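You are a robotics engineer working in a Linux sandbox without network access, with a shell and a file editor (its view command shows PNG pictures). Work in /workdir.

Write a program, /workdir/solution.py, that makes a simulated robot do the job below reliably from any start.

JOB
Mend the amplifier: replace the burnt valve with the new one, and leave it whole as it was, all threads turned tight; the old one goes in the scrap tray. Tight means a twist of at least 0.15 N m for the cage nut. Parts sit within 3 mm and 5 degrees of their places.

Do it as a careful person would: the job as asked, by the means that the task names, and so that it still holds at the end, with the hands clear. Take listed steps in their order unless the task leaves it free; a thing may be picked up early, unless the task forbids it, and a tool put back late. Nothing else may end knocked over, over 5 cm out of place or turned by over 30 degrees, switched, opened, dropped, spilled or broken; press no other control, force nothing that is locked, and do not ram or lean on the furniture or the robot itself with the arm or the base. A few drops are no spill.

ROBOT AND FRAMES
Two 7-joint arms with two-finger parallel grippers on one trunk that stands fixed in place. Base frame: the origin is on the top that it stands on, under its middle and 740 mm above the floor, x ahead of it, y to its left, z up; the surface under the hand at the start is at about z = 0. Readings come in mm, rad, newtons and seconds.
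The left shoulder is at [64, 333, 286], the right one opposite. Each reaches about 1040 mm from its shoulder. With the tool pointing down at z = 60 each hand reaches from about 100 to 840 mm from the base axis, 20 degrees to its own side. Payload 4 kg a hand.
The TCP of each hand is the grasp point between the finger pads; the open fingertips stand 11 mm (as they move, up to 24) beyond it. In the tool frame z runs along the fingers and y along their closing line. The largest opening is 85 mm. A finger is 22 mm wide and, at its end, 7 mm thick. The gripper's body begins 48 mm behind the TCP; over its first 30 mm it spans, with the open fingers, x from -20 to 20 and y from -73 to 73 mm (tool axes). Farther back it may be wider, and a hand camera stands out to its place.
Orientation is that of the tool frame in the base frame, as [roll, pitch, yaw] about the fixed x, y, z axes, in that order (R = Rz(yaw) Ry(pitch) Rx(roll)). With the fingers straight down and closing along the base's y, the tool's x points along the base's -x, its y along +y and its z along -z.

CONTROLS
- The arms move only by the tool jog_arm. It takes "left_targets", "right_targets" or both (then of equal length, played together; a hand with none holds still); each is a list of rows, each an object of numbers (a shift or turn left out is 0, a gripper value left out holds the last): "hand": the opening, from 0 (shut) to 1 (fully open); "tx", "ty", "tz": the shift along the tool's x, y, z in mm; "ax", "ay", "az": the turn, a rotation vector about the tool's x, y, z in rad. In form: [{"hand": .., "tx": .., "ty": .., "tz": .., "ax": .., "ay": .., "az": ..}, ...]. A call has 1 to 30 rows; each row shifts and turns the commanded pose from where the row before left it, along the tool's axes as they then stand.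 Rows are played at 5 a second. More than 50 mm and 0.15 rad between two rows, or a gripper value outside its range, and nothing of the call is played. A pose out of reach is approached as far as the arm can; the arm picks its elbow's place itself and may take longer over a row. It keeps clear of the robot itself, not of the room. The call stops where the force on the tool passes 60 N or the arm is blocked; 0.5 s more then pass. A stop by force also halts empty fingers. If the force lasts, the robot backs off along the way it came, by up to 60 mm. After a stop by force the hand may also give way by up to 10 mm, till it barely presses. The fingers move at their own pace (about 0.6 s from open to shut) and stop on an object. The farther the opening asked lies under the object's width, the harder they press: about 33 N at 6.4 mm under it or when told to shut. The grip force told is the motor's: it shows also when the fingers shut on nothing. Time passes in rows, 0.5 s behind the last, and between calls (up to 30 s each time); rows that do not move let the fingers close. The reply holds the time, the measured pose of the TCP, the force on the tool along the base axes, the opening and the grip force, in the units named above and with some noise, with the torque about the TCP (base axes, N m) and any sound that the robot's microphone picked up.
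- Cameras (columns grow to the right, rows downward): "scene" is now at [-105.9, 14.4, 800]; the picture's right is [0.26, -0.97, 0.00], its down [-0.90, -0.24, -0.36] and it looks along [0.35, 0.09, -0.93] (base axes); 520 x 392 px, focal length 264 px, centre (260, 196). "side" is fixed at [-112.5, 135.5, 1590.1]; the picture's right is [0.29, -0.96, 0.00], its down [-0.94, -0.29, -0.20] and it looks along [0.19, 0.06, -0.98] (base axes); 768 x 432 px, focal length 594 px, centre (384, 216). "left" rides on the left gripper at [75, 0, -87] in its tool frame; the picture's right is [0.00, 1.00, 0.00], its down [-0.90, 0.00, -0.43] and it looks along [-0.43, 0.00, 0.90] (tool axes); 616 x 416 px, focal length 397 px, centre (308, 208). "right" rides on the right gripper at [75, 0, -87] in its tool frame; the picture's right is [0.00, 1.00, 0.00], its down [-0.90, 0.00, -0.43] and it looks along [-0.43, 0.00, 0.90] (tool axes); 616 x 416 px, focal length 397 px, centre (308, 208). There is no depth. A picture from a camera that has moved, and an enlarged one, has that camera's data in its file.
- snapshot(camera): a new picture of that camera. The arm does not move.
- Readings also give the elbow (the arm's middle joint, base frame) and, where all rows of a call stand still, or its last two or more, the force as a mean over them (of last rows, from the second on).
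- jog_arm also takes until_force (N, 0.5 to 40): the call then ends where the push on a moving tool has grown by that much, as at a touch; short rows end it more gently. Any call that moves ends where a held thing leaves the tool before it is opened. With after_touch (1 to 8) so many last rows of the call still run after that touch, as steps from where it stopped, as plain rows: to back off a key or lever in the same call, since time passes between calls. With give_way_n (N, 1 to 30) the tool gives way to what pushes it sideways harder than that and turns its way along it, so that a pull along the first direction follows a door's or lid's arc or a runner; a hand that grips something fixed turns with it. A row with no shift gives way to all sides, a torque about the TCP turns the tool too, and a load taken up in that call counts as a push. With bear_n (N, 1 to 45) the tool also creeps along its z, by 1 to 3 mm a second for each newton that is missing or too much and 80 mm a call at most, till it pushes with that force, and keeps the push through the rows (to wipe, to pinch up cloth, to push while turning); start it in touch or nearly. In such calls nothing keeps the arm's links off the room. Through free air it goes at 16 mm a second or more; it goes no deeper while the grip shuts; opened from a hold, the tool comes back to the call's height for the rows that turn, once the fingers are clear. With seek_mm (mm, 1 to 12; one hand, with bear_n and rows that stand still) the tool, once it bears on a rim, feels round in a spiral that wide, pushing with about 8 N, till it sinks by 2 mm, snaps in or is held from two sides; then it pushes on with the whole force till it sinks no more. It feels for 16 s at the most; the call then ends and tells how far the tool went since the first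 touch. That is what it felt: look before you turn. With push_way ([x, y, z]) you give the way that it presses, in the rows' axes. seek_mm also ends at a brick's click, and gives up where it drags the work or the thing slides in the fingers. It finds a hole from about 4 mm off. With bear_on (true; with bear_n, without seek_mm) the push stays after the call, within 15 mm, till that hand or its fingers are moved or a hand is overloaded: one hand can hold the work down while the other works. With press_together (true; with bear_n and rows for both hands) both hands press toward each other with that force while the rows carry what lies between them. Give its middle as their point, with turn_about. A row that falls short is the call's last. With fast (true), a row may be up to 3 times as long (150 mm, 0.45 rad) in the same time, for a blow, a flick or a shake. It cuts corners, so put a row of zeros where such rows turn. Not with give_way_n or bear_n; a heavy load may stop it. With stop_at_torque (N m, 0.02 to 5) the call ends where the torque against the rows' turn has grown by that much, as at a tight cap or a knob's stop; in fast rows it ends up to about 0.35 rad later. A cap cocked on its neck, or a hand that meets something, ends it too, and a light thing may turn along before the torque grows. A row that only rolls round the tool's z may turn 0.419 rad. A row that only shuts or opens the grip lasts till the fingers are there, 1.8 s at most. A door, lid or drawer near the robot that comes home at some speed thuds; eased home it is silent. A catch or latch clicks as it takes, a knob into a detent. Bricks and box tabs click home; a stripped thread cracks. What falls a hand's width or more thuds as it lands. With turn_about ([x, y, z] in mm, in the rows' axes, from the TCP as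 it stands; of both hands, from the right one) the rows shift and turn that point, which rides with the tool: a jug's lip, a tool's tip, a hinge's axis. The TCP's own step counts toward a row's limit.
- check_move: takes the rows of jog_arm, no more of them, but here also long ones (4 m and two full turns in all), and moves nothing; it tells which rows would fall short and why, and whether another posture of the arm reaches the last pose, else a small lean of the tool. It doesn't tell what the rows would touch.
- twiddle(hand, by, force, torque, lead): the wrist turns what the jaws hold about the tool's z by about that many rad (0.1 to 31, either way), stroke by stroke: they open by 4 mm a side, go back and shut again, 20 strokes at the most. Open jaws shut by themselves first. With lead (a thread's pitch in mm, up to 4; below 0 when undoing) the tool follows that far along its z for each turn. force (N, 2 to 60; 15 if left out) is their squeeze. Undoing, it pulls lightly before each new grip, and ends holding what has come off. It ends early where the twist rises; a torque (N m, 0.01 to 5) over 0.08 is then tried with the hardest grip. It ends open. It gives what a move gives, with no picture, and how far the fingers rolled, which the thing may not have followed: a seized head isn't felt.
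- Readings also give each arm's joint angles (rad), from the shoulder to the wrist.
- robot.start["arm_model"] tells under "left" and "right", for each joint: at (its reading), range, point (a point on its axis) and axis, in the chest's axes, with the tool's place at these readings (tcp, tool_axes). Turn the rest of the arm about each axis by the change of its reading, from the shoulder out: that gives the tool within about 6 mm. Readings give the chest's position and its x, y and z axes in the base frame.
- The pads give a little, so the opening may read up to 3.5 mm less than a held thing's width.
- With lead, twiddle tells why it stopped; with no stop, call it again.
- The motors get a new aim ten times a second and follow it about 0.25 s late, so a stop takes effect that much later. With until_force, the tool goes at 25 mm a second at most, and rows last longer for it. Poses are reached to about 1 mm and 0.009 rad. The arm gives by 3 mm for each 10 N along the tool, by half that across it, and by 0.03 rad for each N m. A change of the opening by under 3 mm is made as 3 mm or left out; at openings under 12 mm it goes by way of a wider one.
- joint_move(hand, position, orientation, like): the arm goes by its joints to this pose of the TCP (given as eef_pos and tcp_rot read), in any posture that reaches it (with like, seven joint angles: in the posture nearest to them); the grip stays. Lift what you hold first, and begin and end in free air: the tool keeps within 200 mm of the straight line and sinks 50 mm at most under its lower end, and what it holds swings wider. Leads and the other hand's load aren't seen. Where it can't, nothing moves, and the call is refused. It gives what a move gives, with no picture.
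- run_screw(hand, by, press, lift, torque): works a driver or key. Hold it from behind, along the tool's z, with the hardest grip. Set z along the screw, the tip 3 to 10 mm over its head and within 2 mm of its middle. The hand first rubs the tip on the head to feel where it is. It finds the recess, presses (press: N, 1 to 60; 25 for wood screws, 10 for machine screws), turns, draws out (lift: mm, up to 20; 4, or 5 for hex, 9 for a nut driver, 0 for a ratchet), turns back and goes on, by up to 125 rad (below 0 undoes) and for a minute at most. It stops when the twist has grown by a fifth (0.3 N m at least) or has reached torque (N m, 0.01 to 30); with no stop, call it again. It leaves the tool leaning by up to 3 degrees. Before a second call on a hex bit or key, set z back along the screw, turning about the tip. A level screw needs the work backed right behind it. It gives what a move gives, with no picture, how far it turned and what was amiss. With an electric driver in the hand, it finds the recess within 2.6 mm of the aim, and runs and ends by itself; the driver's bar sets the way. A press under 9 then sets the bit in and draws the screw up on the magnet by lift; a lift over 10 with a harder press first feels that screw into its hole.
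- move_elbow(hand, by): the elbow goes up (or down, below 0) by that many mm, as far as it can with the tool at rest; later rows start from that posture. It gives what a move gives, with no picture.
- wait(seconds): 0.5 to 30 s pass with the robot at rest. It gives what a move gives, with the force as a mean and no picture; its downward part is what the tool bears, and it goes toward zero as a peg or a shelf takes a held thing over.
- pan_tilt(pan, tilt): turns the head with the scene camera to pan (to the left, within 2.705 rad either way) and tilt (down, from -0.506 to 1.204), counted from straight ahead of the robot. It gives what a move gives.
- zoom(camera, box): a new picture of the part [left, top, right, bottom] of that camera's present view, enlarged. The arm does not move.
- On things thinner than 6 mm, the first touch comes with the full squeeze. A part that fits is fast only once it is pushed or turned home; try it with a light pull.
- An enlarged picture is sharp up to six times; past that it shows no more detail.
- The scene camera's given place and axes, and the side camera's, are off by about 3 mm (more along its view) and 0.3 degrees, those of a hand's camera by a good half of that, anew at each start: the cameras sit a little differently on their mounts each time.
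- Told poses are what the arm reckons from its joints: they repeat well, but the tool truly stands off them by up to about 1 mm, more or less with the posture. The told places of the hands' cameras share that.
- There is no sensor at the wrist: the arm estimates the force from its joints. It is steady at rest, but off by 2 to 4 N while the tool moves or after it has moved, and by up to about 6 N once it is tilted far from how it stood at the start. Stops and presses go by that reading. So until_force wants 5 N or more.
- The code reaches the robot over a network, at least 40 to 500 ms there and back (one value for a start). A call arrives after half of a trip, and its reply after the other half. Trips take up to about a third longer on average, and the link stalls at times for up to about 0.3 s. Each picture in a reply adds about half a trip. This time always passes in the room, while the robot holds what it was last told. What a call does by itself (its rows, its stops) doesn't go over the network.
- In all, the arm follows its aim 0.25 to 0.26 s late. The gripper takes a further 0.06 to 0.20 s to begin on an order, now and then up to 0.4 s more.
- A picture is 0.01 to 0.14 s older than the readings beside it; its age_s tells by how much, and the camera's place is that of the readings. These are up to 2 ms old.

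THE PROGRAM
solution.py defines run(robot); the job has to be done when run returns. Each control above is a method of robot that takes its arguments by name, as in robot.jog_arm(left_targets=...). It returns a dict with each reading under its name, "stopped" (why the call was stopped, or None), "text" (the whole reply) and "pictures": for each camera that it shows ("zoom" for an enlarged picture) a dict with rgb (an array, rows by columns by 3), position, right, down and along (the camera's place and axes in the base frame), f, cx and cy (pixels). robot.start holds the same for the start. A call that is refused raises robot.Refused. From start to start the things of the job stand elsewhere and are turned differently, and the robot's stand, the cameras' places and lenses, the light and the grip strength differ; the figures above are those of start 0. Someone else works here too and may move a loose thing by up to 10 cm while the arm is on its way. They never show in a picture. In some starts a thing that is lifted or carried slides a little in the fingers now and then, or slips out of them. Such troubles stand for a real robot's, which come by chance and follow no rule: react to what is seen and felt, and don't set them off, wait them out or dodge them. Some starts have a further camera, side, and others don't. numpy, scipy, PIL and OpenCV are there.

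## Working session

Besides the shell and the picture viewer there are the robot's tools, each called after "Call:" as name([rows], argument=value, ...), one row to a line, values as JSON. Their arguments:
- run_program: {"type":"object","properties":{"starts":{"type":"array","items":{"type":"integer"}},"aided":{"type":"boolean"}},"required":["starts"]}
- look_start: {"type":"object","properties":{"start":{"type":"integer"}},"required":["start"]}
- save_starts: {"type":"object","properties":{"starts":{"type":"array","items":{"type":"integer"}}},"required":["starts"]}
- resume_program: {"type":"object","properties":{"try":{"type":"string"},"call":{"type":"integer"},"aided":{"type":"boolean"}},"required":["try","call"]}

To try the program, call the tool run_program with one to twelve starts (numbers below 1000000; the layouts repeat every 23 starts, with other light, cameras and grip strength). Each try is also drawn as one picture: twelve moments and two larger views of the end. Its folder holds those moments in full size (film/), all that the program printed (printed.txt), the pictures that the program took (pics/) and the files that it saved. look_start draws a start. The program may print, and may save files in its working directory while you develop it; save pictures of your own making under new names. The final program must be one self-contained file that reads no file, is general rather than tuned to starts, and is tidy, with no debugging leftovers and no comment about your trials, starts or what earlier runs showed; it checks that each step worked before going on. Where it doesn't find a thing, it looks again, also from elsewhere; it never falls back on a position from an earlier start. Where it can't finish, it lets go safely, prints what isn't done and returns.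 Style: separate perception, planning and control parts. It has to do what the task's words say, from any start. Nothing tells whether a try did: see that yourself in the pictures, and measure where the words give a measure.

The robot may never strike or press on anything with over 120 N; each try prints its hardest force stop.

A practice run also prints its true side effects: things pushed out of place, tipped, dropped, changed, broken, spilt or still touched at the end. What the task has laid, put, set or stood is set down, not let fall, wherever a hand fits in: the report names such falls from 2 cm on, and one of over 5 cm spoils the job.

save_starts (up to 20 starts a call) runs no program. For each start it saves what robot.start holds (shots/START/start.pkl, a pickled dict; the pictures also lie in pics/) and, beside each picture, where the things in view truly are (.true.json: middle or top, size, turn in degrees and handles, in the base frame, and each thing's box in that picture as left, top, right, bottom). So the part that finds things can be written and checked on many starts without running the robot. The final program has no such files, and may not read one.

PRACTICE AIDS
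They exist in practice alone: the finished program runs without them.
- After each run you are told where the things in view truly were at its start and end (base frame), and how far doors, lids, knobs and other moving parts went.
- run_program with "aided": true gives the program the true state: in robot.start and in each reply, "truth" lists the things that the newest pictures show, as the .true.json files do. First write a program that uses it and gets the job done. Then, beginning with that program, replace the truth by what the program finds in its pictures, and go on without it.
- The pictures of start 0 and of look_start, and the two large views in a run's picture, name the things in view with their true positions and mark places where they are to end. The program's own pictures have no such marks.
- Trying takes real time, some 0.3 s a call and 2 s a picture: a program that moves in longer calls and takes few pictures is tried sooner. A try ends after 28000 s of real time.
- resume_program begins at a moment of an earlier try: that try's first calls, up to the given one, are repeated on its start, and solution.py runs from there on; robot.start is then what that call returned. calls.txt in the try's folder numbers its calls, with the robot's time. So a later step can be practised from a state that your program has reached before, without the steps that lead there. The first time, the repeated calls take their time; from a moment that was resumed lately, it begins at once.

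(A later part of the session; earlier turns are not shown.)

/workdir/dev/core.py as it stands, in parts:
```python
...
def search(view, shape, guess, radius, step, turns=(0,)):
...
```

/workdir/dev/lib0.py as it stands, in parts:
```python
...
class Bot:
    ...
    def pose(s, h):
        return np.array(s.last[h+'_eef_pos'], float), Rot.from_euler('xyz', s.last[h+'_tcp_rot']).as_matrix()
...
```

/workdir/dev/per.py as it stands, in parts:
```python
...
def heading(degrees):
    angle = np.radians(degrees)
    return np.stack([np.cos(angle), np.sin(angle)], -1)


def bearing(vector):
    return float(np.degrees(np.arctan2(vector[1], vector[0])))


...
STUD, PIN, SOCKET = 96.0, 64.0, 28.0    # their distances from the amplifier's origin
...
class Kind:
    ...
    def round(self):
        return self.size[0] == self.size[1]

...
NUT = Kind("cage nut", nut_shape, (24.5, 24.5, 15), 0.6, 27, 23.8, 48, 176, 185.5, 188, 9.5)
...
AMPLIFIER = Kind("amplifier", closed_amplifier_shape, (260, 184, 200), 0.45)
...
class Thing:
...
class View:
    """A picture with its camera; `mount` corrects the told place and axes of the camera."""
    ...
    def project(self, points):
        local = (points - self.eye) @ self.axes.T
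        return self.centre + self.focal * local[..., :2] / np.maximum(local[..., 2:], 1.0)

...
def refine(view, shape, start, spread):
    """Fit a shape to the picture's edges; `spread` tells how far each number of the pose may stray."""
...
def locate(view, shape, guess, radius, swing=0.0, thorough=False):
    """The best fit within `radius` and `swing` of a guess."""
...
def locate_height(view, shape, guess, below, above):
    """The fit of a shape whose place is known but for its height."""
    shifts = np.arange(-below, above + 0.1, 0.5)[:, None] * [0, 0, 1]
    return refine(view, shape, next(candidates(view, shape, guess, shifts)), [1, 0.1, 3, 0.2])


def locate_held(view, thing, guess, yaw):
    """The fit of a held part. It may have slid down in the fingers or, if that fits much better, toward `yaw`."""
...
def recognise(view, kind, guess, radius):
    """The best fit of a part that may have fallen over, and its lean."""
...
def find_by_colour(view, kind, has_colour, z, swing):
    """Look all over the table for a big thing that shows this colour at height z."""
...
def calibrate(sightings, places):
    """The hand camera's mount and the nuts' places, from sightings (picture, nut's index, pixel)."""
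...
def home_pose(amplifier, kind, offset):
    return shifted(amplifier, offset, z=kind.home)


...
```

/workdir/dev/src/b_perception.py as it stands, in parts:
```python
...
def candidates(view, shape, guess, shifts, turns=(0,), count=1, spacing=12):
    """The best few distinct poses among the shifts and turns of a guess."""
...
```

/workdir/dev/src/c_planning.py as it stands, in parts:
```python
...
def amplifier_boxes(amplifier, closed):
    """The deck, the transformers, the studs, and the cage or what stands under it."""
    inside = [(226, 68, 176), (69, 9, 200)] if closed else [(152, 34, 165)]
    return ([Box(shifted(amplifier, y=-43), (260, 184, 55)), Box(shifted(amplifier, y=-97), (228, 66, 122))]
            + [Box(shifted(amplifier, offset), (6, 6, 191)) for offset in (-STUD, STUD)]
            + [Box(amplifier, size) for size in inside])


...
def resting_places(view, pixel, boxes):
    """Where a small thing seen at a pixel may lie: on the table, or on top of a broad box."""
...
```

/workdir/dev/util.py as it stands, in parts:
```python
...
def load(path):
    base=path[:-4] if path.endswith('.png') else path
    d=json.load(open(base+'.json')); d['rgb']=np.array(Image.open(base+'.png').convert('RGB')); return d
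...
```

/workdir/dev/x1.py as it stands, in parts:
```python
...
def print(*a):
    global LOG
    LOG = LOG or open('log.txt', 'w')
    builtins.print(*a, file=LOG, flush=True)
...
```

```bash
cd /workdir/dev && cat > t59.py <<'EOF'
import json, glob, os, sys, numpy as np
from PIL import Image
from per import *
np.set_printoptions(precision=1,suppress=True,linewidth=160)
def pic(f):
    j=json.load(open(f[:-4]+'.json')); j['rgb']=np.array(Image.open(f).convert('RGB')); return j
def tcp(j):
    R=np.array([j['right'],j['down'],j['along']],float)
    C=np.array([[0,1,0],[-0.903,0,-0.43],[-0.43,0,0.903]])
    A=R.T@C
    return np.array(j['position'])-A@[75,0,-87],A
def shots_of(d):
    calls=[l.split() for l in open(d+'/calls.txt')]
    shots=[(int(l[0]),l[1],l[3]) for l in calls if len(l)>3 and l[3] in('snapshot','zoom')]
    fs=[f for f in sorted(glob.glob(d+'/pics/*.png')) if not os.path.basename(f).startswith('000')]
    return [(sh[0],f) for sh,f in zip(shots,fs)]
def mount_of(d):
    S=shots_of(d)
    sc=View(pic(S[0][1]))
    amp=find_by_colour(sc,AMPLIFIER,is_dark,130,180)
    fit=locate(View(pic(S[1][1])),closed_cage_shape,amp,25,5)
    places=[home_pose(fit.pose,NUT,o) for o in (STUD,-STUD)]
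    sightings=[]
    for k in range(6):
        v=View(pic(S[2+k][1])); nut=locate(v,nut_shape,places[k//3],8)
        bore=refine(v,bore_shape,nut.pose,[3,3,0,0]).pose
        sightings.append((v.picture,k//3,v.project(bore[:3]+[0,0,15])))
    mount,(a,b)=calibrate(sightings,[p[:2] for p in places])
    return mount,np.array([*(a+b)/2,0,bearing(a-b)])
if __name__=='__main__':
    d='/workdir/runs/052_start233'
    mount,amp=mount_of(d); print(mount,amp,home_pose(amp,NUT,-STUD))
    S=dict(shots_of(d))
    j=pic(S[453]); p,A=tcp(j); v=View(j,mount)
    f=locate(v,nut_shape,np.array([*p[:2],0,90]),6); print('table',p,f)
    nut=Thing(NUT)
    lever=A.T@(f.pose[:3]+nut.middle-p)
    for c in (456,463):
        j=pic(S[c]); p,A=tcp(j); v=View(j,mount); yaw=bearing(A[:,0])
        g=np.append(p+A@lever-nut.middle,90)
        sunk=locate_height(v,nut_shape,g,12,4)
        f=locate_held(v,nut,g,yaw)
        print(c,'tcp',p,'guess',g,'\n   sunk',sunk,'\n   held',f,'\n   refine only',refine(v,nut_shape,g,[1,0.1,3,0.2]))
        if f.support>=0.8*NUT.support: lever=A.T@(f.pose[:3]+nut.middle-p)
EOF
python3 t59.py
```

```text
[-1.4 -0.4 -1.5 -0.   0.  -0. ] [174.8 158.1   0.   88.9] [172.9  62.1 176.   88.9]
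table [ 459.  -161.7   28.5] Fit(pose=array([ 459.2, -161. ,   -0. ,   90. ]), support=np.float64(0.9305555555555556), merit=np.int64(62))
456 tcp [173.4  62.  241.6] guess [173.6  62.8 213.1  90. ] 
   sunk Fit(pose=array([173.5,  62.7, 213. ,  90. ]), support=np.float64(0.7916666666666666), merit=np.int64(42)) 
   held Fit(pose=array([173.5,  62.7, 213. ,  90. ]), support=np.float64(0.7916666666666666), merit=np.int64(42)) 
   refine only Fit(pose=array([173.5,  62.7, 213. ,  90. ]), support=np.float64(0.7916666666666666), merit=np.int64(42))
463 tcp [172.6  64.  216.7] guess [172.7  64.7 188.1  90. ] 
   sunk Fit(pose=array([172.7,  64.7, 188.2,  90. ]), support=np.float64(0.8472222222222222), merit=np.int64(50)) 
   held Fit(pose=array([172.7,  64.7, 188.2,  90. ]), support=np.float64(0.8472222222222222), merit=np.int64(50)) 
   refine only Fit(pose=array([172.7,  64.7, 188.2,  90. ]), support=np.float64(0.8333333333333334), merit=np.int64(48))
```

```bash
cd /workdir/dev && cat > t60.py <<'EOF'
from t59 import *
d='/workdir/runs/052_start233'
mount,amp=mount_of(d)
S=dict(shots_of(d))
nut=Thing(NUT)
rng=np.random.default_rng(0)
for c in (446,451,453):
    j=pic(S[c]); p,A=tcp(j); v=View(j,mount)
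    print(c,p,[ (f.pose,round(f.support,2)) for f in [locate(v,nut_shape,np.array([*(p[:2]+rng.normal(0,1,2)),0,y]),3) for y in (0,45,90)]])
j=pic(S[456]); p,A=tcp(j); v=View(j,mount); yaw=bearing(A[:,0])
for k in range(14):
    g=np.array([173.6,62.8,213.1,0])+[*rng.normal(0,0.5,3),rng.uniform(0,180)]
    sunk=locate_height(v,nut_shape,g,12,4)
    ways, heights = np.linspace(-4.5, 4.5, 13), np.arange(-12, 4.1, 0.5)
    shifts = np.array([[*way * heading(yaw), z] for way, z in product(ways, heights)])
    slid = refine(v, nut_shape, next(candidates(v, nut_shape, g, shifts)), [2, 2, 3, 1])
    print(g,'sunk',sunk.pose,round(sunk.support,2),'slid',slid.pose,round(slid.support,2))
EOF
python3 t60.py; grep -n "def resting_places" -A 14 src/c_planning.py src/b_perception.py | cut -d- -f3-
```

```text
446 [ 458.8 -160.6   63.2] [(array([ 459.4, -160.9,    0. ,   -0. ]), np.float64(0.92)), (array([ 459.4, -160.9,    0. ,   45. ]), np.float64(0.89)), (array([ 459.4, -160.9,    0. ,   90. ]), np.float64(0.89))]
451 [ 459.1 -161.7   28.5] [(array([ 459.6, -161. ,   -0. ,    0. ]), np.float64(0.89)), (array([ 459.6, -161. ,   -0. ,   45. ]), np.float64(0.94)), (array([ 459.6, -161. ,   -0. ,   90. ]), np.float64(0.9))]
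453 [ 459.  -161.7   28.5] [(array([ 459.2, -161.1,   -0. ,    0. ]), np.float64(0.93)), (array([ 459.2, -161. ,   -0. ,   45. ]), np.float64(0.88)), (array([ 459.2, -161.1,   -0. ,   90. ]), np.float64(0.93))]
[173.8  63.3 213.   22.4] sunk [173.5  63.3 213.7  22.4] 0.81 slid [173.6  60.9 210.7  22.4] 0.9
[173.3  63.  213.6  69.1] sunk [173.5  63.  213.3  69.1] 0.76 slid [173.6  60.8 210.5  69.1] 0.92
[173.2  62.3 212.9 117.1] sunk [173.5  62.3 212.5 117.1] 0.92 slid [173.6  60.8 210.5 117.1] 0.92
[173.1  62.7 213.  129.9] sunk [173.5  62.7 212.9 129.9] 0.81 slid [173.6  61.2 211.  129.9] 0.92
[173.7  63.  212.8 160.1] sunk [173.5  63.  213.3 160.1] 0.78 slid [173.6  60.8 210.5 160.1] 0.92
[174.   63.5 212.5  57.9] sunk [173.5  63.5 214.1  57.9] 0.82 slid [173.6  60.8 210.4  57.9] 0.89
[174.3  63.2 213.2 160.2] sunk [173.5  63.2 213.6 160.2] 0.76 slid [173.6  60.8 210.5 160.2] 0.92
[174.3  63.8 214.  149.9] sunk [173.5  63.8 214.3 149.9] 0.82 slid [173.6  60.8 210.4 149.9] 0.92
[173.8  62.2 213.1  10.5] sunk [173.6  62.2 212.3  10.5] 0.92 slid [173.6  60.8 210.5  10.5] 0.92
[173.   63.  213.3 143.3] sunk [173.5  63.  213.3 143.3] 0.79 slid [173.5  63.  213.4 143.3] 0.82
[173.   62.5 212.9  35.7] sunk [173.5  62.4 212.7  35.7] 0.89 slid [173.5  62.8 213.1  35.7] 0.79
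[174.5  62.6 213.3 121. ] sunk [173.6  62.5 212.8 121. ] 0.9 slid [173.6  60.7 210.4 121. ] 0.92
[174.4  63.5 213.4  19. ] sunk [173.5  63.5 213.9  19. ] 0.81 slid [173.6  60.7 210.4  19. ] 0.92
[173.6  63.1 213.6 171.8] sunk [173.5  63.1 213.5 171.8] 0.78 slid [173.5  60.9 210.6 171.8] 0.9
src/c_planning.py:97:def resting_places(view, pixel, boxes):
    """Where a small thing seen at a pixel may lie: on the table, or on top of a broad box."""
    places = []
    for z in {0} | {top_of(box) for box in boxes if min(box.size[:2]) > 40 and top_of(box) < view.eye[2] - 80}:
        place = view.meets(pixel, z + 10) * [1, 1, 0]
        below = max([0] + [top_of(box) for box in boxes if distance_to(box, place) == 0])
        if below == z:
            places.append(np.array([*place[:2], z, 0]))
    return places


def clearance(tcp, angles, opening, boxes):
    """The least gap between the hand, taken as a set of balls, and the boxes."""
    half = opening / 2
    finger = [(x, half + y, z, radius) for x in (-6, 6) for y, z, radius in ((3, 19, 5), (6, 7, 7), (6, -10, 8))]
```

```bash
cd /workdir/dev && cat src/z_dev.py | head -120; grep -h HELD ../runs/050_start*/printed.txt | wc -l;  grep -h HELD ../runs/050_start77/printed.txt | head -12 | cut -c1-220
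```

```text
# ---------------- development logging ----------------
import builtins, json, functools, traceback
np.set_printoptions(precision=1, suppress=True, linewidth=220)
_log = open('log.txt', 'w'); _state = dict(truth=[], n=0, job=None, clock=0, depth=0)
def log(*a): builtins.print(*a, file=_log, flush=True)
def _near(name, X):
    c = [t for t in _state['truth'] if name in t['name'] and 'centre' in t]
    if not c: return None
    t = min(c, key=lambda t: np.linalg.norm(np.array([*t['centre'][:2], t['foot_top_z'][0]])-X[:3]))
    return np.array([*t['centre'][:2], t['foot_top_z'][0]])-X[:3], t['tilt']
class _Robot:
    def __init__(s, r): s.r = r; s.start = r.start; s.Refused = r.Refused; s.n = 0
    def __getattr__(s, name):
        def f(**k):
            s.n += 1
            try: r = getattr(s.r, name)(**k)
            except s.Refused as e: log('  REFUSED', name, e); raise
            if 'truth' in r: _state['truth'] = r['truth']
            if 'right_eef_pos' in r and name != 'check_move':
                _state['clock'] = r['clock']; g = lambda k: np.array(r['right_'+k])
                extra = [l for l in r['text'].split('\n') if not l.startswith(('left_', 'right_', 'chest', 'head', 'clock', 'stopped')) and 'joints allow' not in l]
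                log(f"  #{s.n} [{r['clock']}] {name} {len(k.get('right_targets', []))}{[x for x in k if 'targets' not in x] or ''} p={g('eef_pos')} F={g('ft_force')} Mz={g('moment')[2]} w={g('gripper_width')} g={g('finger_force')} q={g('joint angles')}", (r['stopped'] or '')[:110], extra or '')
            elif name == 'check_move': log(f'  #{s.n} check_move', {k: v for k, v in r.items() if 'short' in k}, r['text'][:200].replace('\n', ' | '))
            else:
                _state['n'] += 1; log(f'  #{s.n} {name}', k, 'pic', _state['n'])
                p = list(r['pictures'].values())[0]; d = {k: np.asarray(v).tolist() for k, v in p.items() if k != 'rgb'}; j = _state['job']
                d.update(truth=r.get('truth', []), mount=j.mount.tolist(), tcp=j.arm.position.tolist(), R=j.arm.axes.tolist(), width=j.arm.width, amp=None if j.amplifier is None else j.amplifier.tolist())
                from PIL import Image
                Image.fromarray(p['rgb']).save(f"s{_state['n']:03d}.png"); json.dump(d, open(f"s{_state['n']:03d}.json", 'w'))
            return r
        return f
def _fmt(x):
    if isinstance(x, Thing): return f'<{x.kind.name} {x.pose} lean={x.lean}>'
    if isinstance(x, Grasp): return 'Grasp'+str(np.array(x, float))
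    if isinstance(x, Kind): return x.name
    if isinstance(x, View): return 'view'
    if isinstance(x, Fit): return f'{x.pose} s={x.support:.2f}'
    if callable(x): return getattr(x, '__name__', 'f')
    if isinstance(x, (tuple, list)): return '('+', '.join(_fmt(y) for y in x)+')'
    if isinstance(x, float): return f'{x:.2f}'
    return str(x)
_NAMES = dict(nut_shape='cage nut', cap_shape='clamp cap', clamp_shape='valve clamp', cage_shape='valve cage', valve_shape='new valve', tray_shape='scrap tray')
def _wrap_fit(f):
    def g(view, shape, guess, *a):
        r = f(view, shape, guess, *a); t = _near(_NAMES.get(shape.__name__, '??'), r.pose)
        log(f"FIT {f.__name__} pic{_state['n']} {shape.__name__} {_fmt(a[:2])} d={r.pose-guess} -> {_fmt(r)}", f'truth-fit={t[0]} tilt {t[1]}' if t else ''); return r
    return g
_locate, _recognise = locate, recognise
locate, locate_height = _wrap_fit(locate), _wrap_fit(locate_height)
_locate_held = locate_held
def locate_held(view, thing, guess, yaw):
    r = _locate_held(view, thing, guess, yaw); t = _near(_NAMES.get(thing.shape.__name__, '??'), r.pose)
    log(f"HELD {thing.kind.name} d={r.pose-guess} -> {_fmt(r)}", f'truth-fit={t[0]} tilt {t[1]}' if t else ''); return r
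def recognise(view, kind, guess, radius):
    global locate
    keep, locate = locate, _locate
    try: r = _recognise(view, kind, guess, radius)
    finally: locate = keep
    t = _near({CLAMP: 'valve clamp', CAGE: 'valve cage', VALVE: ' valve'}.get(kind, kind.name), r[0].pose)
    if r[0].support > 0.6 or view.mm_per_pixel(guess) < 0.7: log(f"REC pic{_state['n']} {kind.name} -> {_fmt(r[0])} m={r[0].merit:.0f} lean={r[1]}", f'truth-fit={t[0]} tilt {t[1]}' if t else '')
    return r
def _wrap(name, f):
    @functools.wraps(f)
    def g(*a, **k):
        args = a[1:] if isinstance(a[0], Job) else a[:1]
        log(f"CALL {name} {_fmt(args)[:150]}")
        try: r = f(*a, **k)
        except Exception as e: log('RAISE', name, type(e).__name__, e); raise
        j = _state['job']
        if r is not None or j.held: log(f'RET {name}', _fmt(r)[:150] if r is not None else '', f'held={j.held_pose()} lever={j.lever}' if j.held else '')
        return r
    return g
for _n in 'take_off put_in scrap_burnt_valve measure_amplifier find sightings identify reach_for set_right note_drop choose_spot pick_up set_down take_hold enter press push_home touch_top screw_down go_over_tray lay_in_tray check_home withdraw unscrew pull_out check_hold'.split():
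    if hasattr(Job, _n): setattr(Job, _n, _wrap(_n, getattr(Job, _n)))
for _n in 'find_burnt_side'.split(): globals()[_n] = _wrap(_n, globals()[_n])
_init = Job.__init__
def _job_init(s, robot): _state['job'] = s; _init(s, robot)
Job.__init__ = _job_init
_run = run
def run(robot):
    try: _run(_Robot(robot))
    except Exception: log(traceback.format_exc()); raise
    j = _state['job']; log('END', _state['clock'], 'mount', j.mount[:3], np.degrees(j.mount[3:])*10, 'amp', j.amplifier)
0
```

```bash
cd /workdir/dev && cat > t61.py <<'EOF'
import re, glob, numpy as np
num=lambda s: np.array(s.split(),float)
rows=[]
for f in sorted(glob.glob('/workdir/runs/050_start*/log.txt')):
    prev=None
    for l in open(f):
        if l.startswith('HELD'):
            m=re.match(r'HELD (.*) d=\[(.*?)\] -> \[(.*?)\] s=(\S+)(?: truth-fit=\[(.*?)\] tilt (\S+))?',l)
            d=num(m[2]); s=float(m[4])
            ms=re.search(r's=(\S+)',prev); ss=float(ms[1])
            if abs(s-ss)>0.01 or np.abs(d[:3]).max()>1.5: print(f[-16:-8],m[1],'d',d,'s',s,'sunk',ss,'truth-fit',m[5],m[6], 'SLID' if abs(s-ss)>0.01 else '')
            rows.append((m[1],s))
        prev=l
print(len(rows))
EOF
python3 t61.py | cut -c1-170
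```

```text
_start72 valve d [-0.1  0.  -9.7 -0. ] s 0.42 sunk 0.42 truth-fit  141.7 -225.7  -71.7 0 
_start72 clamp cap d [ 0.4 -0.   2.4  0. ] s 0.83 sunk 0.83 truth-fit -0.8 -0.2  0.6 0 
_start73 valve d [ 0.  -0.   1.8  0. ] s 0.4 sunk 0.4 truth-fit   12.6 -162.6  -83.7 0 
_start74 valve d [ 0.1  0.   2.9 -0. ] s 0.45 sunk 0.45 truth-fit   59.2 -187.2  -84.9 0 
_start74 valve d [-0.2  0.  -2.  -0. ] s 0.88 sunk 0.88 truth-fit 1.  0.2 0.4 0 
_start74 valve d [-0.2 -1.1 -1.8 -0. ] s 0.9 sunk 0.67 truth-fit 0.7 1.1 1.2 2 SLID
_start75 clamp d [-0.3  0.9  1.9  0.1] s 0.72 sunk 0.52 truth-fit  1.  -1.3 -2.4 0 SLID
_start75 valve d [-0.1  0.   1.9 -0. ] s 0.6 sunk 0.6 truth-fit   65.2 -170.5  -84.3 0 
_start75 clamp d [-0.3  0.1  2.1  0. ] s 0.7 sunk 0.7 truth-fit  0.7 -0.7 -1.9 0 
_start75 cage d [-0.5  0.  -2.8  0.2] s 0.56 sunk 0.56 truth-fit -0.4  0.9 -1.2 0 
_start76 valve d [ 0.   0.  -9.3 -0. ] s 0.5 sunk 0.5 truth-fit   70.1 -267.8  -73.5 0 
_start76 valve d [0.6 1.7 2.1 0. ] s 0.9 sunk 0.57 truth-fit -0.9 -0.6 -1.7 1 SLID
_start77 clamp cap d [-0.  -0.   2.5  0. ] s 0.9 sunk 0.9 truth-fit -0.2 -1.  -0.  0 
_start77 valve d [  0.2   0.  -11.5  -0. ] s 0.52 sunk 0.52 truth-fit  114.6 -269.3  -70.4 0 
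_start77 clamp d [-0.4 -0.8 -0.5  0.1] s 0.71 sunk 0.5 truth-fit  0.2  0.2 -0.4 0 SLID
_start78 valve d [  0.    0.  -10.4  -0. ] s 0.38 sunk 0.38 truth-fit  182.  -167.6  -71.6 0 
_start78 cage nut d [-0.3 -1.8 -1.7 -0. ] s 0.99 sunk 0.83 truth-fit 0.1 1.1 1.7 0 SLID
_start79 cage nut d [-0.1 -0.  -2.9  0. ] s 0.85 sunk 0.85 truth-fit -0.1  0.4 -2.  3 
_start79 clamp cap d [0.4 0.  2.4 0. ] s 0.81 sunk 0.81 truth-fit -0.6  0.7 -0.  0 
_start79 valve d [-0.1 -0.  -9.7  0. ] s 0.42 sunk 0.42 truth-fit  106.9 -227.8  -72.5 0 
_start79 clamp d [-0.3  0.9 -3.7  0. ] s 0.72 sunk 0.52 truth-fit -0.5 -0.1 -0.5 0 SLID
_start79 clamp cap d [ 0.  0.  3. -0.] s 0.75 sunk 0.75 truth-fit -0.5  0.3 -1.1 0 
_start80 valve d [ 0.1  0.   3.3 -0. ] s 0.42 sunk 0.42 truth-fit  119.5 -194.1  -85.6 0 
_start81 clamp d [0.4 0.8 1.5 0. ] s 0.72 sunk 0.53 truth-fit -0.9 -0.5 -1.5 0 SLID
_start82 valve d [ 0.2 -0.1  1.9  0. ] s 0.55 sunk 0.55 truth-fit   45.7 -184.3  -83.5 0 
_start83 cage nut d [-1.4  0.1  3.2  0. ] s 0.97 sunk 0.97 truth-fit  0.3  0.5 -2.2 1 
_start83 clamp cap d [0.6 0.  2.  0. ] s 0.92 sunk 0.92 truth-fit -0.3 -0.2 -0.2 0 
_start83 valve d [ -0.1   0.  -12.   -0. ] s 0.5 sunk 0.5 truth-fit  190.9 -159.4  -69.7 0 
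269
```

```bash
cd /workdir/runs && ls -d 049_*; f=049_start204/log.txt; n=$(grep -n "CALL put_in" $f | head -1 | cut -d: -f1); sed -n "$n,\$p" $f | grep -v check_move | cut -c1-185 | sed -e 's/ q=\[[^]]*\]*//' | sed -n 1,64p
```

```text
049_start204
049_start207
049_start208
049_start210
CALL put_in (<valve [378.3 -49.4  10.   58.3] lean=0>)
CALL pick_up (<valve [378.3 -49.4  10.   58.3] lean=0>)
CALL find (<valve [378.3 -49.4  10.   58.3] lean=0>)
  #204 [475.2] jog_arm 12 p=[378.6 -49.3 172.8] F=[-0.5 -2.7  0.7] Mz=0.01 w=85.1 g=0.0  
  #205 snapshot {'camera': 'right'} pic 34
FIT locate pic34 valve_shape (12, 0) d=[ 0.1 -0.5 -0.   0. ] -> [378.3 -49.9  10.   58.3] s=0.98 truth-fit=[-1.3 -0.1 -0. ] tilt 0
CALL reach_for (<valve [378.3 -49.9  10.   58.3] lean=0>, ())
  #207 [477.8] jog_arm 6 p=[378.1 -50.  117.9] F=[ 0.2 -1.4 -0.3] Mz=0.13 w=46.5 g=0.1  
RET reach_for Grasp[90.  0. 29. 46. 37.  0.  0. 12.] 
  #208 snapshot {'camera': 'right'} pic 35
FIT locate pic35 valve_shape (12, 0) d=[-0.2 -0.4  0.  -0. ] -> [378.2 -50.3  10.   58.3] s=0.97 truth-fit=[-1.2  0.3 -0. ] tilt 0
  #209 [479.3] jog_arm 3 p=[378.4 -50.7 112.7] F=[ 1.8 -0.9 -0.8] Mz=0.1 w=46.5 g=0.1  
  #210 [481.1] jog_arm 6['until_force'] p=[378.1 -50.5  83.7] F=[ 0.5 -1.4  0.9] Mz=0.07 w=46.5 g=0.2  
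  #211 snapshot {'camera': 'right'} pic 36
FIT locate pic36 valve_shape (3, 0) d=[ 0.1  0.5 -0.   0. ] -> [378.2 -49.8  10.   58.3] s=0.85 truth-fit=[-1.2 -0.2 -0. ] tilt 0
CALL take_hold (<valve [378.2 -49.8  10.   58.3] lean=0>, 29)
  #212 [483.1] jog_arm 1 p=[378.1 -50.4  83.7] F=[ 0.8 -1.6  1. ] Mz=0.06 w=29.2 g=41.6  
RET take_hold True held=[378.2 -49.8  10.   58.3] lever=[ 0.7  0.  18.7]
  #213 snapshot {'camera': 'right'} pic 37
FIT locate pic37 valve_shape (3, 0) d=[ 0.1 -0.1 -0.   0. ] -> [378.3 -49.8  10.   58.3] s=0.87 truth-fit=[-1.3 -0.2  0. ] tilt 0
  #214 [485.0] jog_arm 5 p=[378.  -51.  113.4] F=[-0.9 -2.3 -1.2] Mz=-0.07 w=29.2 g=41.9  
RET pick_up  held=[378.2 -50.4  39.7  58.3] lever=[ 0.6  0.1 18.7]
CALL check_hold (<valve [378.3 -49.8  10.   58.3] lean=0>)
  #215 snapshot {'camera': 'right'} pic 38
FIT locate_height pic38 valve_shape (40, 4) d=[ 0.2 -0.  -0.6  0. ] -> [378.4 -50.5  39.1  58.3] s=0.88 truth-fit=[-1.4 -0.5  0.9] tilt 0
RET check_hold  held=[378.4 -50.5  39.1  58.3] lever=[ 0.6  0.3 19.3]
CALL enter (<valve [378.3 -49.8  10.   58.3] lean=0>)
  #216 [489.3] jog_arm 17 p=[133.   85.4 218.1] F=[ 2.  -1.  -0.1] Mz=-0.04 w=29.2 g=41.3  
  #217 snapshot {'camera': 'right'} pic 39
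FIT locate pic39 chassis_shape (8, 2) d=[ 0.5  0.5 -0.  -0.1] -> [134.9 115.1  -0.   89.8] s=0.77 
FIT locate_height pic39 valve_shape (40, 4) d=[ 0. -0.  5.  0.] -> [133.4  86.  148.8  58.3] s=0.70 truth-fit=[-0.4 -3.  -5.8] tilt 1
FIT locate pic39 socket_shape (3) d=[ 0.6  0.5 -0.   0. ] -> [135.   87.1  57.   89.9] s=1.00 
  #218 [490.8] jog_arm 3 p=[135.2  87.  214.6] F=[ 0.5 -0.2 -0.4] Mz=0.02 w=29.2 g=41.0  
  #219 [492.0] jog_arm 3 p=[135.1  87.  214.5] F=[ 0.6 -0.4 -0.3] Mz=0.03 w=29.2 g=41.8  
  #220 [493.2] jog_arm 3 p=[134.2  86.  214.5] F=[ 0.4  0.  -0.5] Mz=0.08 w=29.2 g=41.1  
  #221 [496.6] jog_arm 14['until_force'] p=[134.1  86.2 146.1] F=[ 0.  -2.2  2.3] Mz=0.0 w=29.2 g=41.7  
  #222 [497.8] jog_arm 3 p=[135.1  86.1 150.7] F=[ 0.4 -2.2  1.7] Mz=-0.04 w=29.2 g=41.3  
  #223 [499.0] jog_arm 3 p=[135.   86.6 150.9] F=[ 1.  -2.   1.5] Mz=-0.01 w=29.2 g=41.6  
  #224 [502.2] jog_arm 17['until_force'] p=[133.7  87.8 136.2] F=[-0.7 -1.5  0.7] Mz=0.01 w=29.2 g=41.3 stopped in row 13 (right hand): the force 
  #225 snapshot {'camera': 'right'} pic 40
FIT locate_height pic40 valve_shape (40, 4) d=[-0.1 -0.  -0.6  0. ] -> [134.   88.3  66.4  58.3] s=0.65 truth-fit=[-1.  -3.3 -5.4] tilt 1
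  #226 [503.7] jog_arm 3 p=[133.9  87.2 138.9] F=[-2.   0.8 -2.9] Mz=0.04 w=29.2 g=41.2  
  #227 [504.9] jog_arm 3 p=[135.1  85.7 144.8] F=[-0.3 -1.4 -0.4] Mz=0.11 w=29.2 g=41.4  
  #228 [506.1] jog_arm 3 p=[135.3  86.8 144.5] F=[-0.5 -1.5 -0.9] Mz=0.06 w=29.2 g=41.4  
  #229 [507.3] jog_arm 3 p=[135.2  86.8 144.4] F=[-0.5 -1.8 -0.8] Mz=0.05 w=29.2 g=40.7  
  #230 [509.5] jog_arm 13['until_force'] p=[134.1  87.1 136. ] F=[-2.6  0.6 -1.5] Mz=0.04 w=29.2 g=41.5 stopped in row 8 (right hand): the force o
  #231 snapshot {'camera': 'right'} pic 41
FIT locate_height pic41 valve_shape (40, 4) d=[-0.  -0.   0.1  0. ] -> [134.3  87.7  66.3  58.4] s=0.73 truth-fit=[-1.3 -2.7 -4.3] tilt 1
  #232 [511.0] jog_arm 3 p=[134.1  87.1 138.2] F=[-2.4  0.1 -4.5] Mz=-0.03 w=29.2 g=41.0  
  #233 [512.2] jog_arm 3 p=[137.   85.8 145.5] F=[-0.7 -2.1 -1. ] Mz=-0.13 w=29.2 g=41.1  
  #234 [513.4] jog_arm 3 p=[135.6  86.9 143.6] F=[-0.1 -2.7 -0.1] Mz=0.04 w=29.2 g=41.4  
  #235 [514.6] jog_arm 3 p=[135.6  86.9 143.7] F=[-0.1 -2.7 -0.2] Mz=0.04 w=29.2 g=41.1  
  #236 [516.3] jog_arm 13['until_force'] p=[135.7  87.  143.2] F=[-0.1 -2.6 -0.7] Mz=-0.01 w=29.2 g=42.2 stopped in row 6 (right hand): the force 
  #237 snapshot {'camera': 'right'} pic 42
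FIT locate_height pic42 valve_shape (40, 4) d=[ 0.   0.   0.9 -0. ] -> [136.   87.5  74.4  58.3] s=0.63 truth-fit=[-1.  -3.5 -5.4] tilt 1
  #238 [517.9] jog_arm 3 p=[135.9  85.9 144.4] F=[ 0.2 -1.1 -1.2] Mz=-0.07 w=29.2 g=41.7  
  #239 [519.0] jog_arm 3 p=[135.7  87.8 149.1] F=[ 0.  -0.3 -0.9] Mz=-0.03 w=29.2 g=41.3  
  #240 [521.2] jog_arm 16['until_force'] p=[135.7  87.9 143.5] F=[ 1.3  0.2 -0.1] Mz=-0.11 w=29.2 g=41.1 stopped in row 8 (right hand): the force 
  #241 snapshot {'camera': 'right'} pic 43
FIT locate_height pic43 valve_shape (40, 4) d=[-0.   0.   0.4 -0. ] -> [136.   88.4  75.1  58.3] s=0.65 truth-fit=[-1.  -3.4 -6.1] tilt 1
  #242 [522.8] jog_arm 3 p=[135.5  87.8 144.2] F=[ 1.2 -0.3 -0.9] Mz=-0.09 w=29.2 g=41.7  
  #243 [524.0] jog_arm 3 p=[133.8  87.9 149.2] F=[ 0.3  0.5 -0.8] Mz=-0.16 w=29.2 g=41.7  
  #244 [526.6] jog_arm 16['until_force'] p=[133.6  88.4 136.3] F=[ 0.2 -2.7  0.6] Mz=0.03 w=29.2 g=41.8 stopped in row 10 (right hand): the force 
  #245 snapshot {'camera': 'right'} pic 44
```

```bash
cd /workdir/dev && cat > t62.py <<'EOF'
import re, glob, json, numpy as np, collections
np.set_printoptions(precision=1,suppress=True,linewidth=200)
num=lambda s: np.array(s.split(),float)
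H=collections.defaultdict(list); M=collections.defaultdict(list)
for f in sorted(glob.glob('/workdir/runs/04[4-79]_start*/log.txt')+glob.glob('/workdir/runs/050_start*/log.txt')):
    kind=None; last=None; touched=False
    for l in open(f):
        m=re.match(r'CALL enter \(<(.*?) \[',l)
        if m: kind=m[1]; hs=[]; continue
        if not kind: continue
        if 'until_force' in l: touched='force' in l.split('q=')[1]
        m=re.match(r'FIT locate_height pic\d+ \w+ .*-> \[(.*?)\] s=(\S+)(?: truth-fit=\[(.*?)\])?',l)
        if m and touched: hs.append((num(m[1])[2], num(m[3])[2] if m[3] else np.nan))
        m=re.match(r'RET enter (\w+) held=\[(.*?)\]',l)
        if m:
            if m[1]=='True': H[kind].append(num(m[2])[2]); M[kind]+=[h[0] for h in hs[:-1]]
            kind=None; touched=False
        if l.startswith('RAISE enter'): kind=None
for k in H: print(k,len(H[k]),'entered',np.percentile(H[k],[0,5,50,95,100]),'top',np.sort(H[k])[-6:],'\n    missed',np.sort(M[k])[:40])
# true slides
names={'cage nut':23.8,'clamp cap':16,'valve clamp':6.8,'valve cage':8.8,'new valve':29,'burnt valve':29}
for d in sorted(glob.glob('/workdir/runs/04[4-79]_start*')+glob.glob('/workdir/runs/050_start*')):
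    prev=None
    for f in sorted(glob.glob(d+'/s[0-9]*.json')):
        j=json.load(open(f)); R=np.array(j['R']); cur=None
        for t in j['truth']:
            if t['name'] in names and 'centre' in t and abs(j['width']-names[t['name']])<1.5:
                rel=R.T@(np.array(t['centre'])-j['tcp'])
                if abs(rel[1])<3 and abs(rel[0])<20 and abs(rel[2])<90: cur=(t['name'],rel,t['tilt'])
        if cur and prev and cur[0]==prev[0] and np.linalg.norm((cur[1]-prev[1])[[0,2]])>2.4: print(d[-12:],f[-9:-5],cur[0],cur[1]-prev[1],'tilt',prev[2],cur[2])
        prev=cur
EOF
python3 t62.py
```

```text
valve 42 entered [59.8 61.  62.  63.4 65.3] top [63.1 63.4 63.4 63.4 64.4 65.3] 
    missed [66.1 66.1 67.7 68.2 68.2 68.3 68.3 68.3 68.4 68.4 68.6 68.6 68.9 69.  69.  69.4 69.6 69.6 74.6 75.2 76.  76.4]
clamp 41 entered [141.5 141.8 143.3 144.6 145.5] top [144.4 144.4 144.5 144.6 145.1 145.5] 
    missed [149.9 155.7 156.2 157.8 158.  158.  158.2 158.5 163.3]
clamp cap 82 entered [145.8 146.9 147.5 148.3 148.6] top [148.3 148.3 148.3 148.4 148.4 148.6] 
    missed [154.1]
cage 41 entered [53.5 54.  55.2 56.1 56.3] top [55.8 55.9 56.  56.1 56.2 56.3] 
    missed [70.5 70.9 71.6 71.8 71.9 72.2]
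cage nut 82 entered [180.3 181.3 182.  182.6 182.8] top [182.6 182.6 182.7 182.7 182.8 182.8] 
    missed [186.2 186.8 187.  187.2 187.3 187.5 187.6 187.6]
s/046_start3 s032 burnt valve [-3.2 -0.9 -0.8] tilt 25 52
s/046_start3 s077 cage nut [0.3 2.9 3.3] tilt 0 0
/046_start36 s046 valve clamp [0.5 0.1 4.5] tilt 0 0
/046_start36 s070 valve cage [-0.  -0.1  7.2] tilt 0 0
/046_start42 s046 valve clamp [ 0.1 -0.1  7.7] tilt 0 0
/046_start59 s080 cage nut [-0.   0.3  2.9] tilt 0 0
/047_start69 s062 valve clamp [1.6 1.2 2.3] tilt 0 0
/047_start69 s081 valve cage [-0.1  0.6  7.2] tilt 0 1
/047_start70 s051 valve clamp [-0.5 -0.5  4.5] tilt 0 0
/047_start71 s032 burnt valve [-5.2  0.4  1.2] tilt 25 52
049_start204 s039 new valve [-2.5  1.   0.7] tilt 0 1
049_start204 s094 valve clamp [-0.5  0.8  2.4] tilt 0 0
049_start204 s114 valve cage [-1.3  0.3  3.5] tilt 0 0
049_start208 s075 valve cage [0.6 0.  7.5] tilt 0 0
/050_start72 s059 clamp cap [ 0.  -0.5 -3. ] tilt 0 0
/050_start74 s032 burnt valve [-3.5  0.1  0.3] tilt 24 51
/050_start74 s039 new valve [-0.2 -0.4  2.7] tilt 0 0
/050_start75 s039 new valve [-2.4 -0.2  1.4] tilt 1 1
/050_start75 s066 valve cage [ 0.6 -0.4  4. ] tilt 0 0
/050_start79 s046 valve clamp [-0.4 -0.4  4.2] tilt 0 0
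```

```bash
cd /workdir/dev && cat > t63.py <<'EOF'
import re, glob, collections
from t59 import *
S=collections.defaultdict(list)
for f in sorted(glob.glob('/workdir/runs/04[4-79]_start*/log.txt')+glob.glob('/workdir/runs/050_start*/log.txt')):
    ctx=None
    for l in open(f):
        m=re.match(r'CALL (\w+)',l)
        if m: ctx=m[1]
        m=re.match(r'FIT locate_height pic\d+ (\w+) \(3, .*-> \[(.*?)\] s=(\S+)',l)
        if m: S[ctx,m[1]].append(float(m[3]))
for k,v in sorted(S.items()): print(k,len(v),np.sort(v)[:10].round(2).tolist())
d='/workdir/runs/052_start233'
mount,amp=mount_of(d); P=dict(shots_of(d))
for c in (470,479):
    v=View(pic(P[c]),mount); print(c,locate_height(v,nut_shape,home_pose(amp,NUT,-STUD),3,13))
    boxes=amplifier_boxes(amp,True)
    for g in resting_places(v,v.project(home_pose(amp,NUT,-STUD)[:3]+[0,0,10]),boxes): print('  ',g,recognise(v,NUT,g,20))
EOF
python3 t63.py; grep -n "def viewpoints" -A 22 src/c_planning.py | cut -d- -f2-;  grep -n "def search_stations" -A 12 src/c_planning.py | cut -d- -f2-
```

```text
('check_home', 'cage_shape') 41 [0.05, 0.28, 0.58, 0.64, 0.71, 0.72, 0.72, 0.73, 0.73, 0.73]
('check_home', 'clamp_shape') 41 [0.57, 0.79, 0.82, 0.83, 0.83, 0.83, 0.84, 0.85, 0.85, 0.86]
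('check_home', 'valve_shape') 42 [0.45, 0.58, 0.6, 0.62, 0.63, 0.68, 0.75, 0.78, 0.8, 0.8]
('note_drop', 'nut_shape') 1 [0.93]
('screw_down', 'nut_shape') 163 [0.71, 0.72, 0.72, 0.74, 0.74, 0.74, 0.74, 0.74, 0.74, 0.74]
470 Fit(pose=array([172.8,  62.1, 171.6,  88.9]), support=np.float64(0.4305555555555556), merit=np.int64(-10))
   [173.6 -33.1   0.    0. ] (Fit(pose=array([176.2, -24.9,  -0. ,  -5.7]), support=np.float64(0.7352941176470589), merit=np.int64(48)), 90)
479 Fit(pose=array([172.8,  62.1, 171.3,  88.9]), support=np.float64(0.4027777777777778), merit=np.int64(-14))
   [173.6 -31.1   0.    0. ] (Fit(pose=array([176.3, -22.9,  -0. ,  -4.5]), support=np.float64(0.7352941176470589), merit=np.int64(48)), 90)
263:def viewpoints(thing, boxes):
    """Poses close over a thing in which the open hand is clear and its camera sees the thing, the best first.

    A lying part is looked at along its axis, which shows its ends.
    """
    along = nearest_angle(thing.pose[3], 90)
    yaws = [along, along + 180] * (thing.lean == 90) + [90, 20, 160, 250] if thing.kind.round else [along]
    rated = []
    for rank, yaw in enumerate(yaws + [along - 90, along + 90] * (not thing.kind.round)):
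        highest = SHELF_Z - thing.pose[2] - thing.kind.grip
        for rise in np.arange(min(170, highest - 1) if thing.tumbled else 90, highest, 40):
            tcp = np.minimum(thing.pose[:3] + [0, 0, thing.kind.grip + rise], [FARTHEST, np.inf, np.inf])
            if (within_reach(tcp, [yaw]) and clearance(tcp, [yaw], FULL_OPENING, boxes) > ROOMY
                    and in_sight(thing, tcp, [yaw], boxes)):
                rated.append((rise + 25 * rank, np.append(tcp, yaw)))
                break
    return [pose for _, pose in sorted(rated, key=lambda entry: entry[0])]


def search_stations(place):
    """Poses of the hand from which to look for a thing, the nearest to its last known place first."""
    x, y = np.clip(place[:2], [150, -400], [500, 230])
    x = max(x, 280) if y < -200 else x
282:def search_stations(place):
    """Poses of the hand from which to look for a thing, the nearest to its last known place first."""
    x, y = np.clip(place[:2], [150, -400], [500, 230])
    x = max(x, 280) if y < -200 else x
    stations = [(280, -380), (470, -330), (190, -150), (470, -110), (190, 50), (450, 110), (200, 250)]
    return ([[x, y + 25, 290, 90], [min(x + 25, 480), y, 290, 20]]
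            + [[*station, 300, 90] for station in sorted(stations, key=lambda station: apart(station, place))]
            + [[x, y, 290, min(170, greatest_yaw(np.array([x, y])))]])


def tray_path(spot, yaw):
    """Waypoints that bring a held valve over a spot in the tray, and nearly lay it down there."""
    stages = ((70, 240, 25, 0), (45, 200, 55, 15), (18, 95, 55, 15), (18, 42, 55, 15))
```

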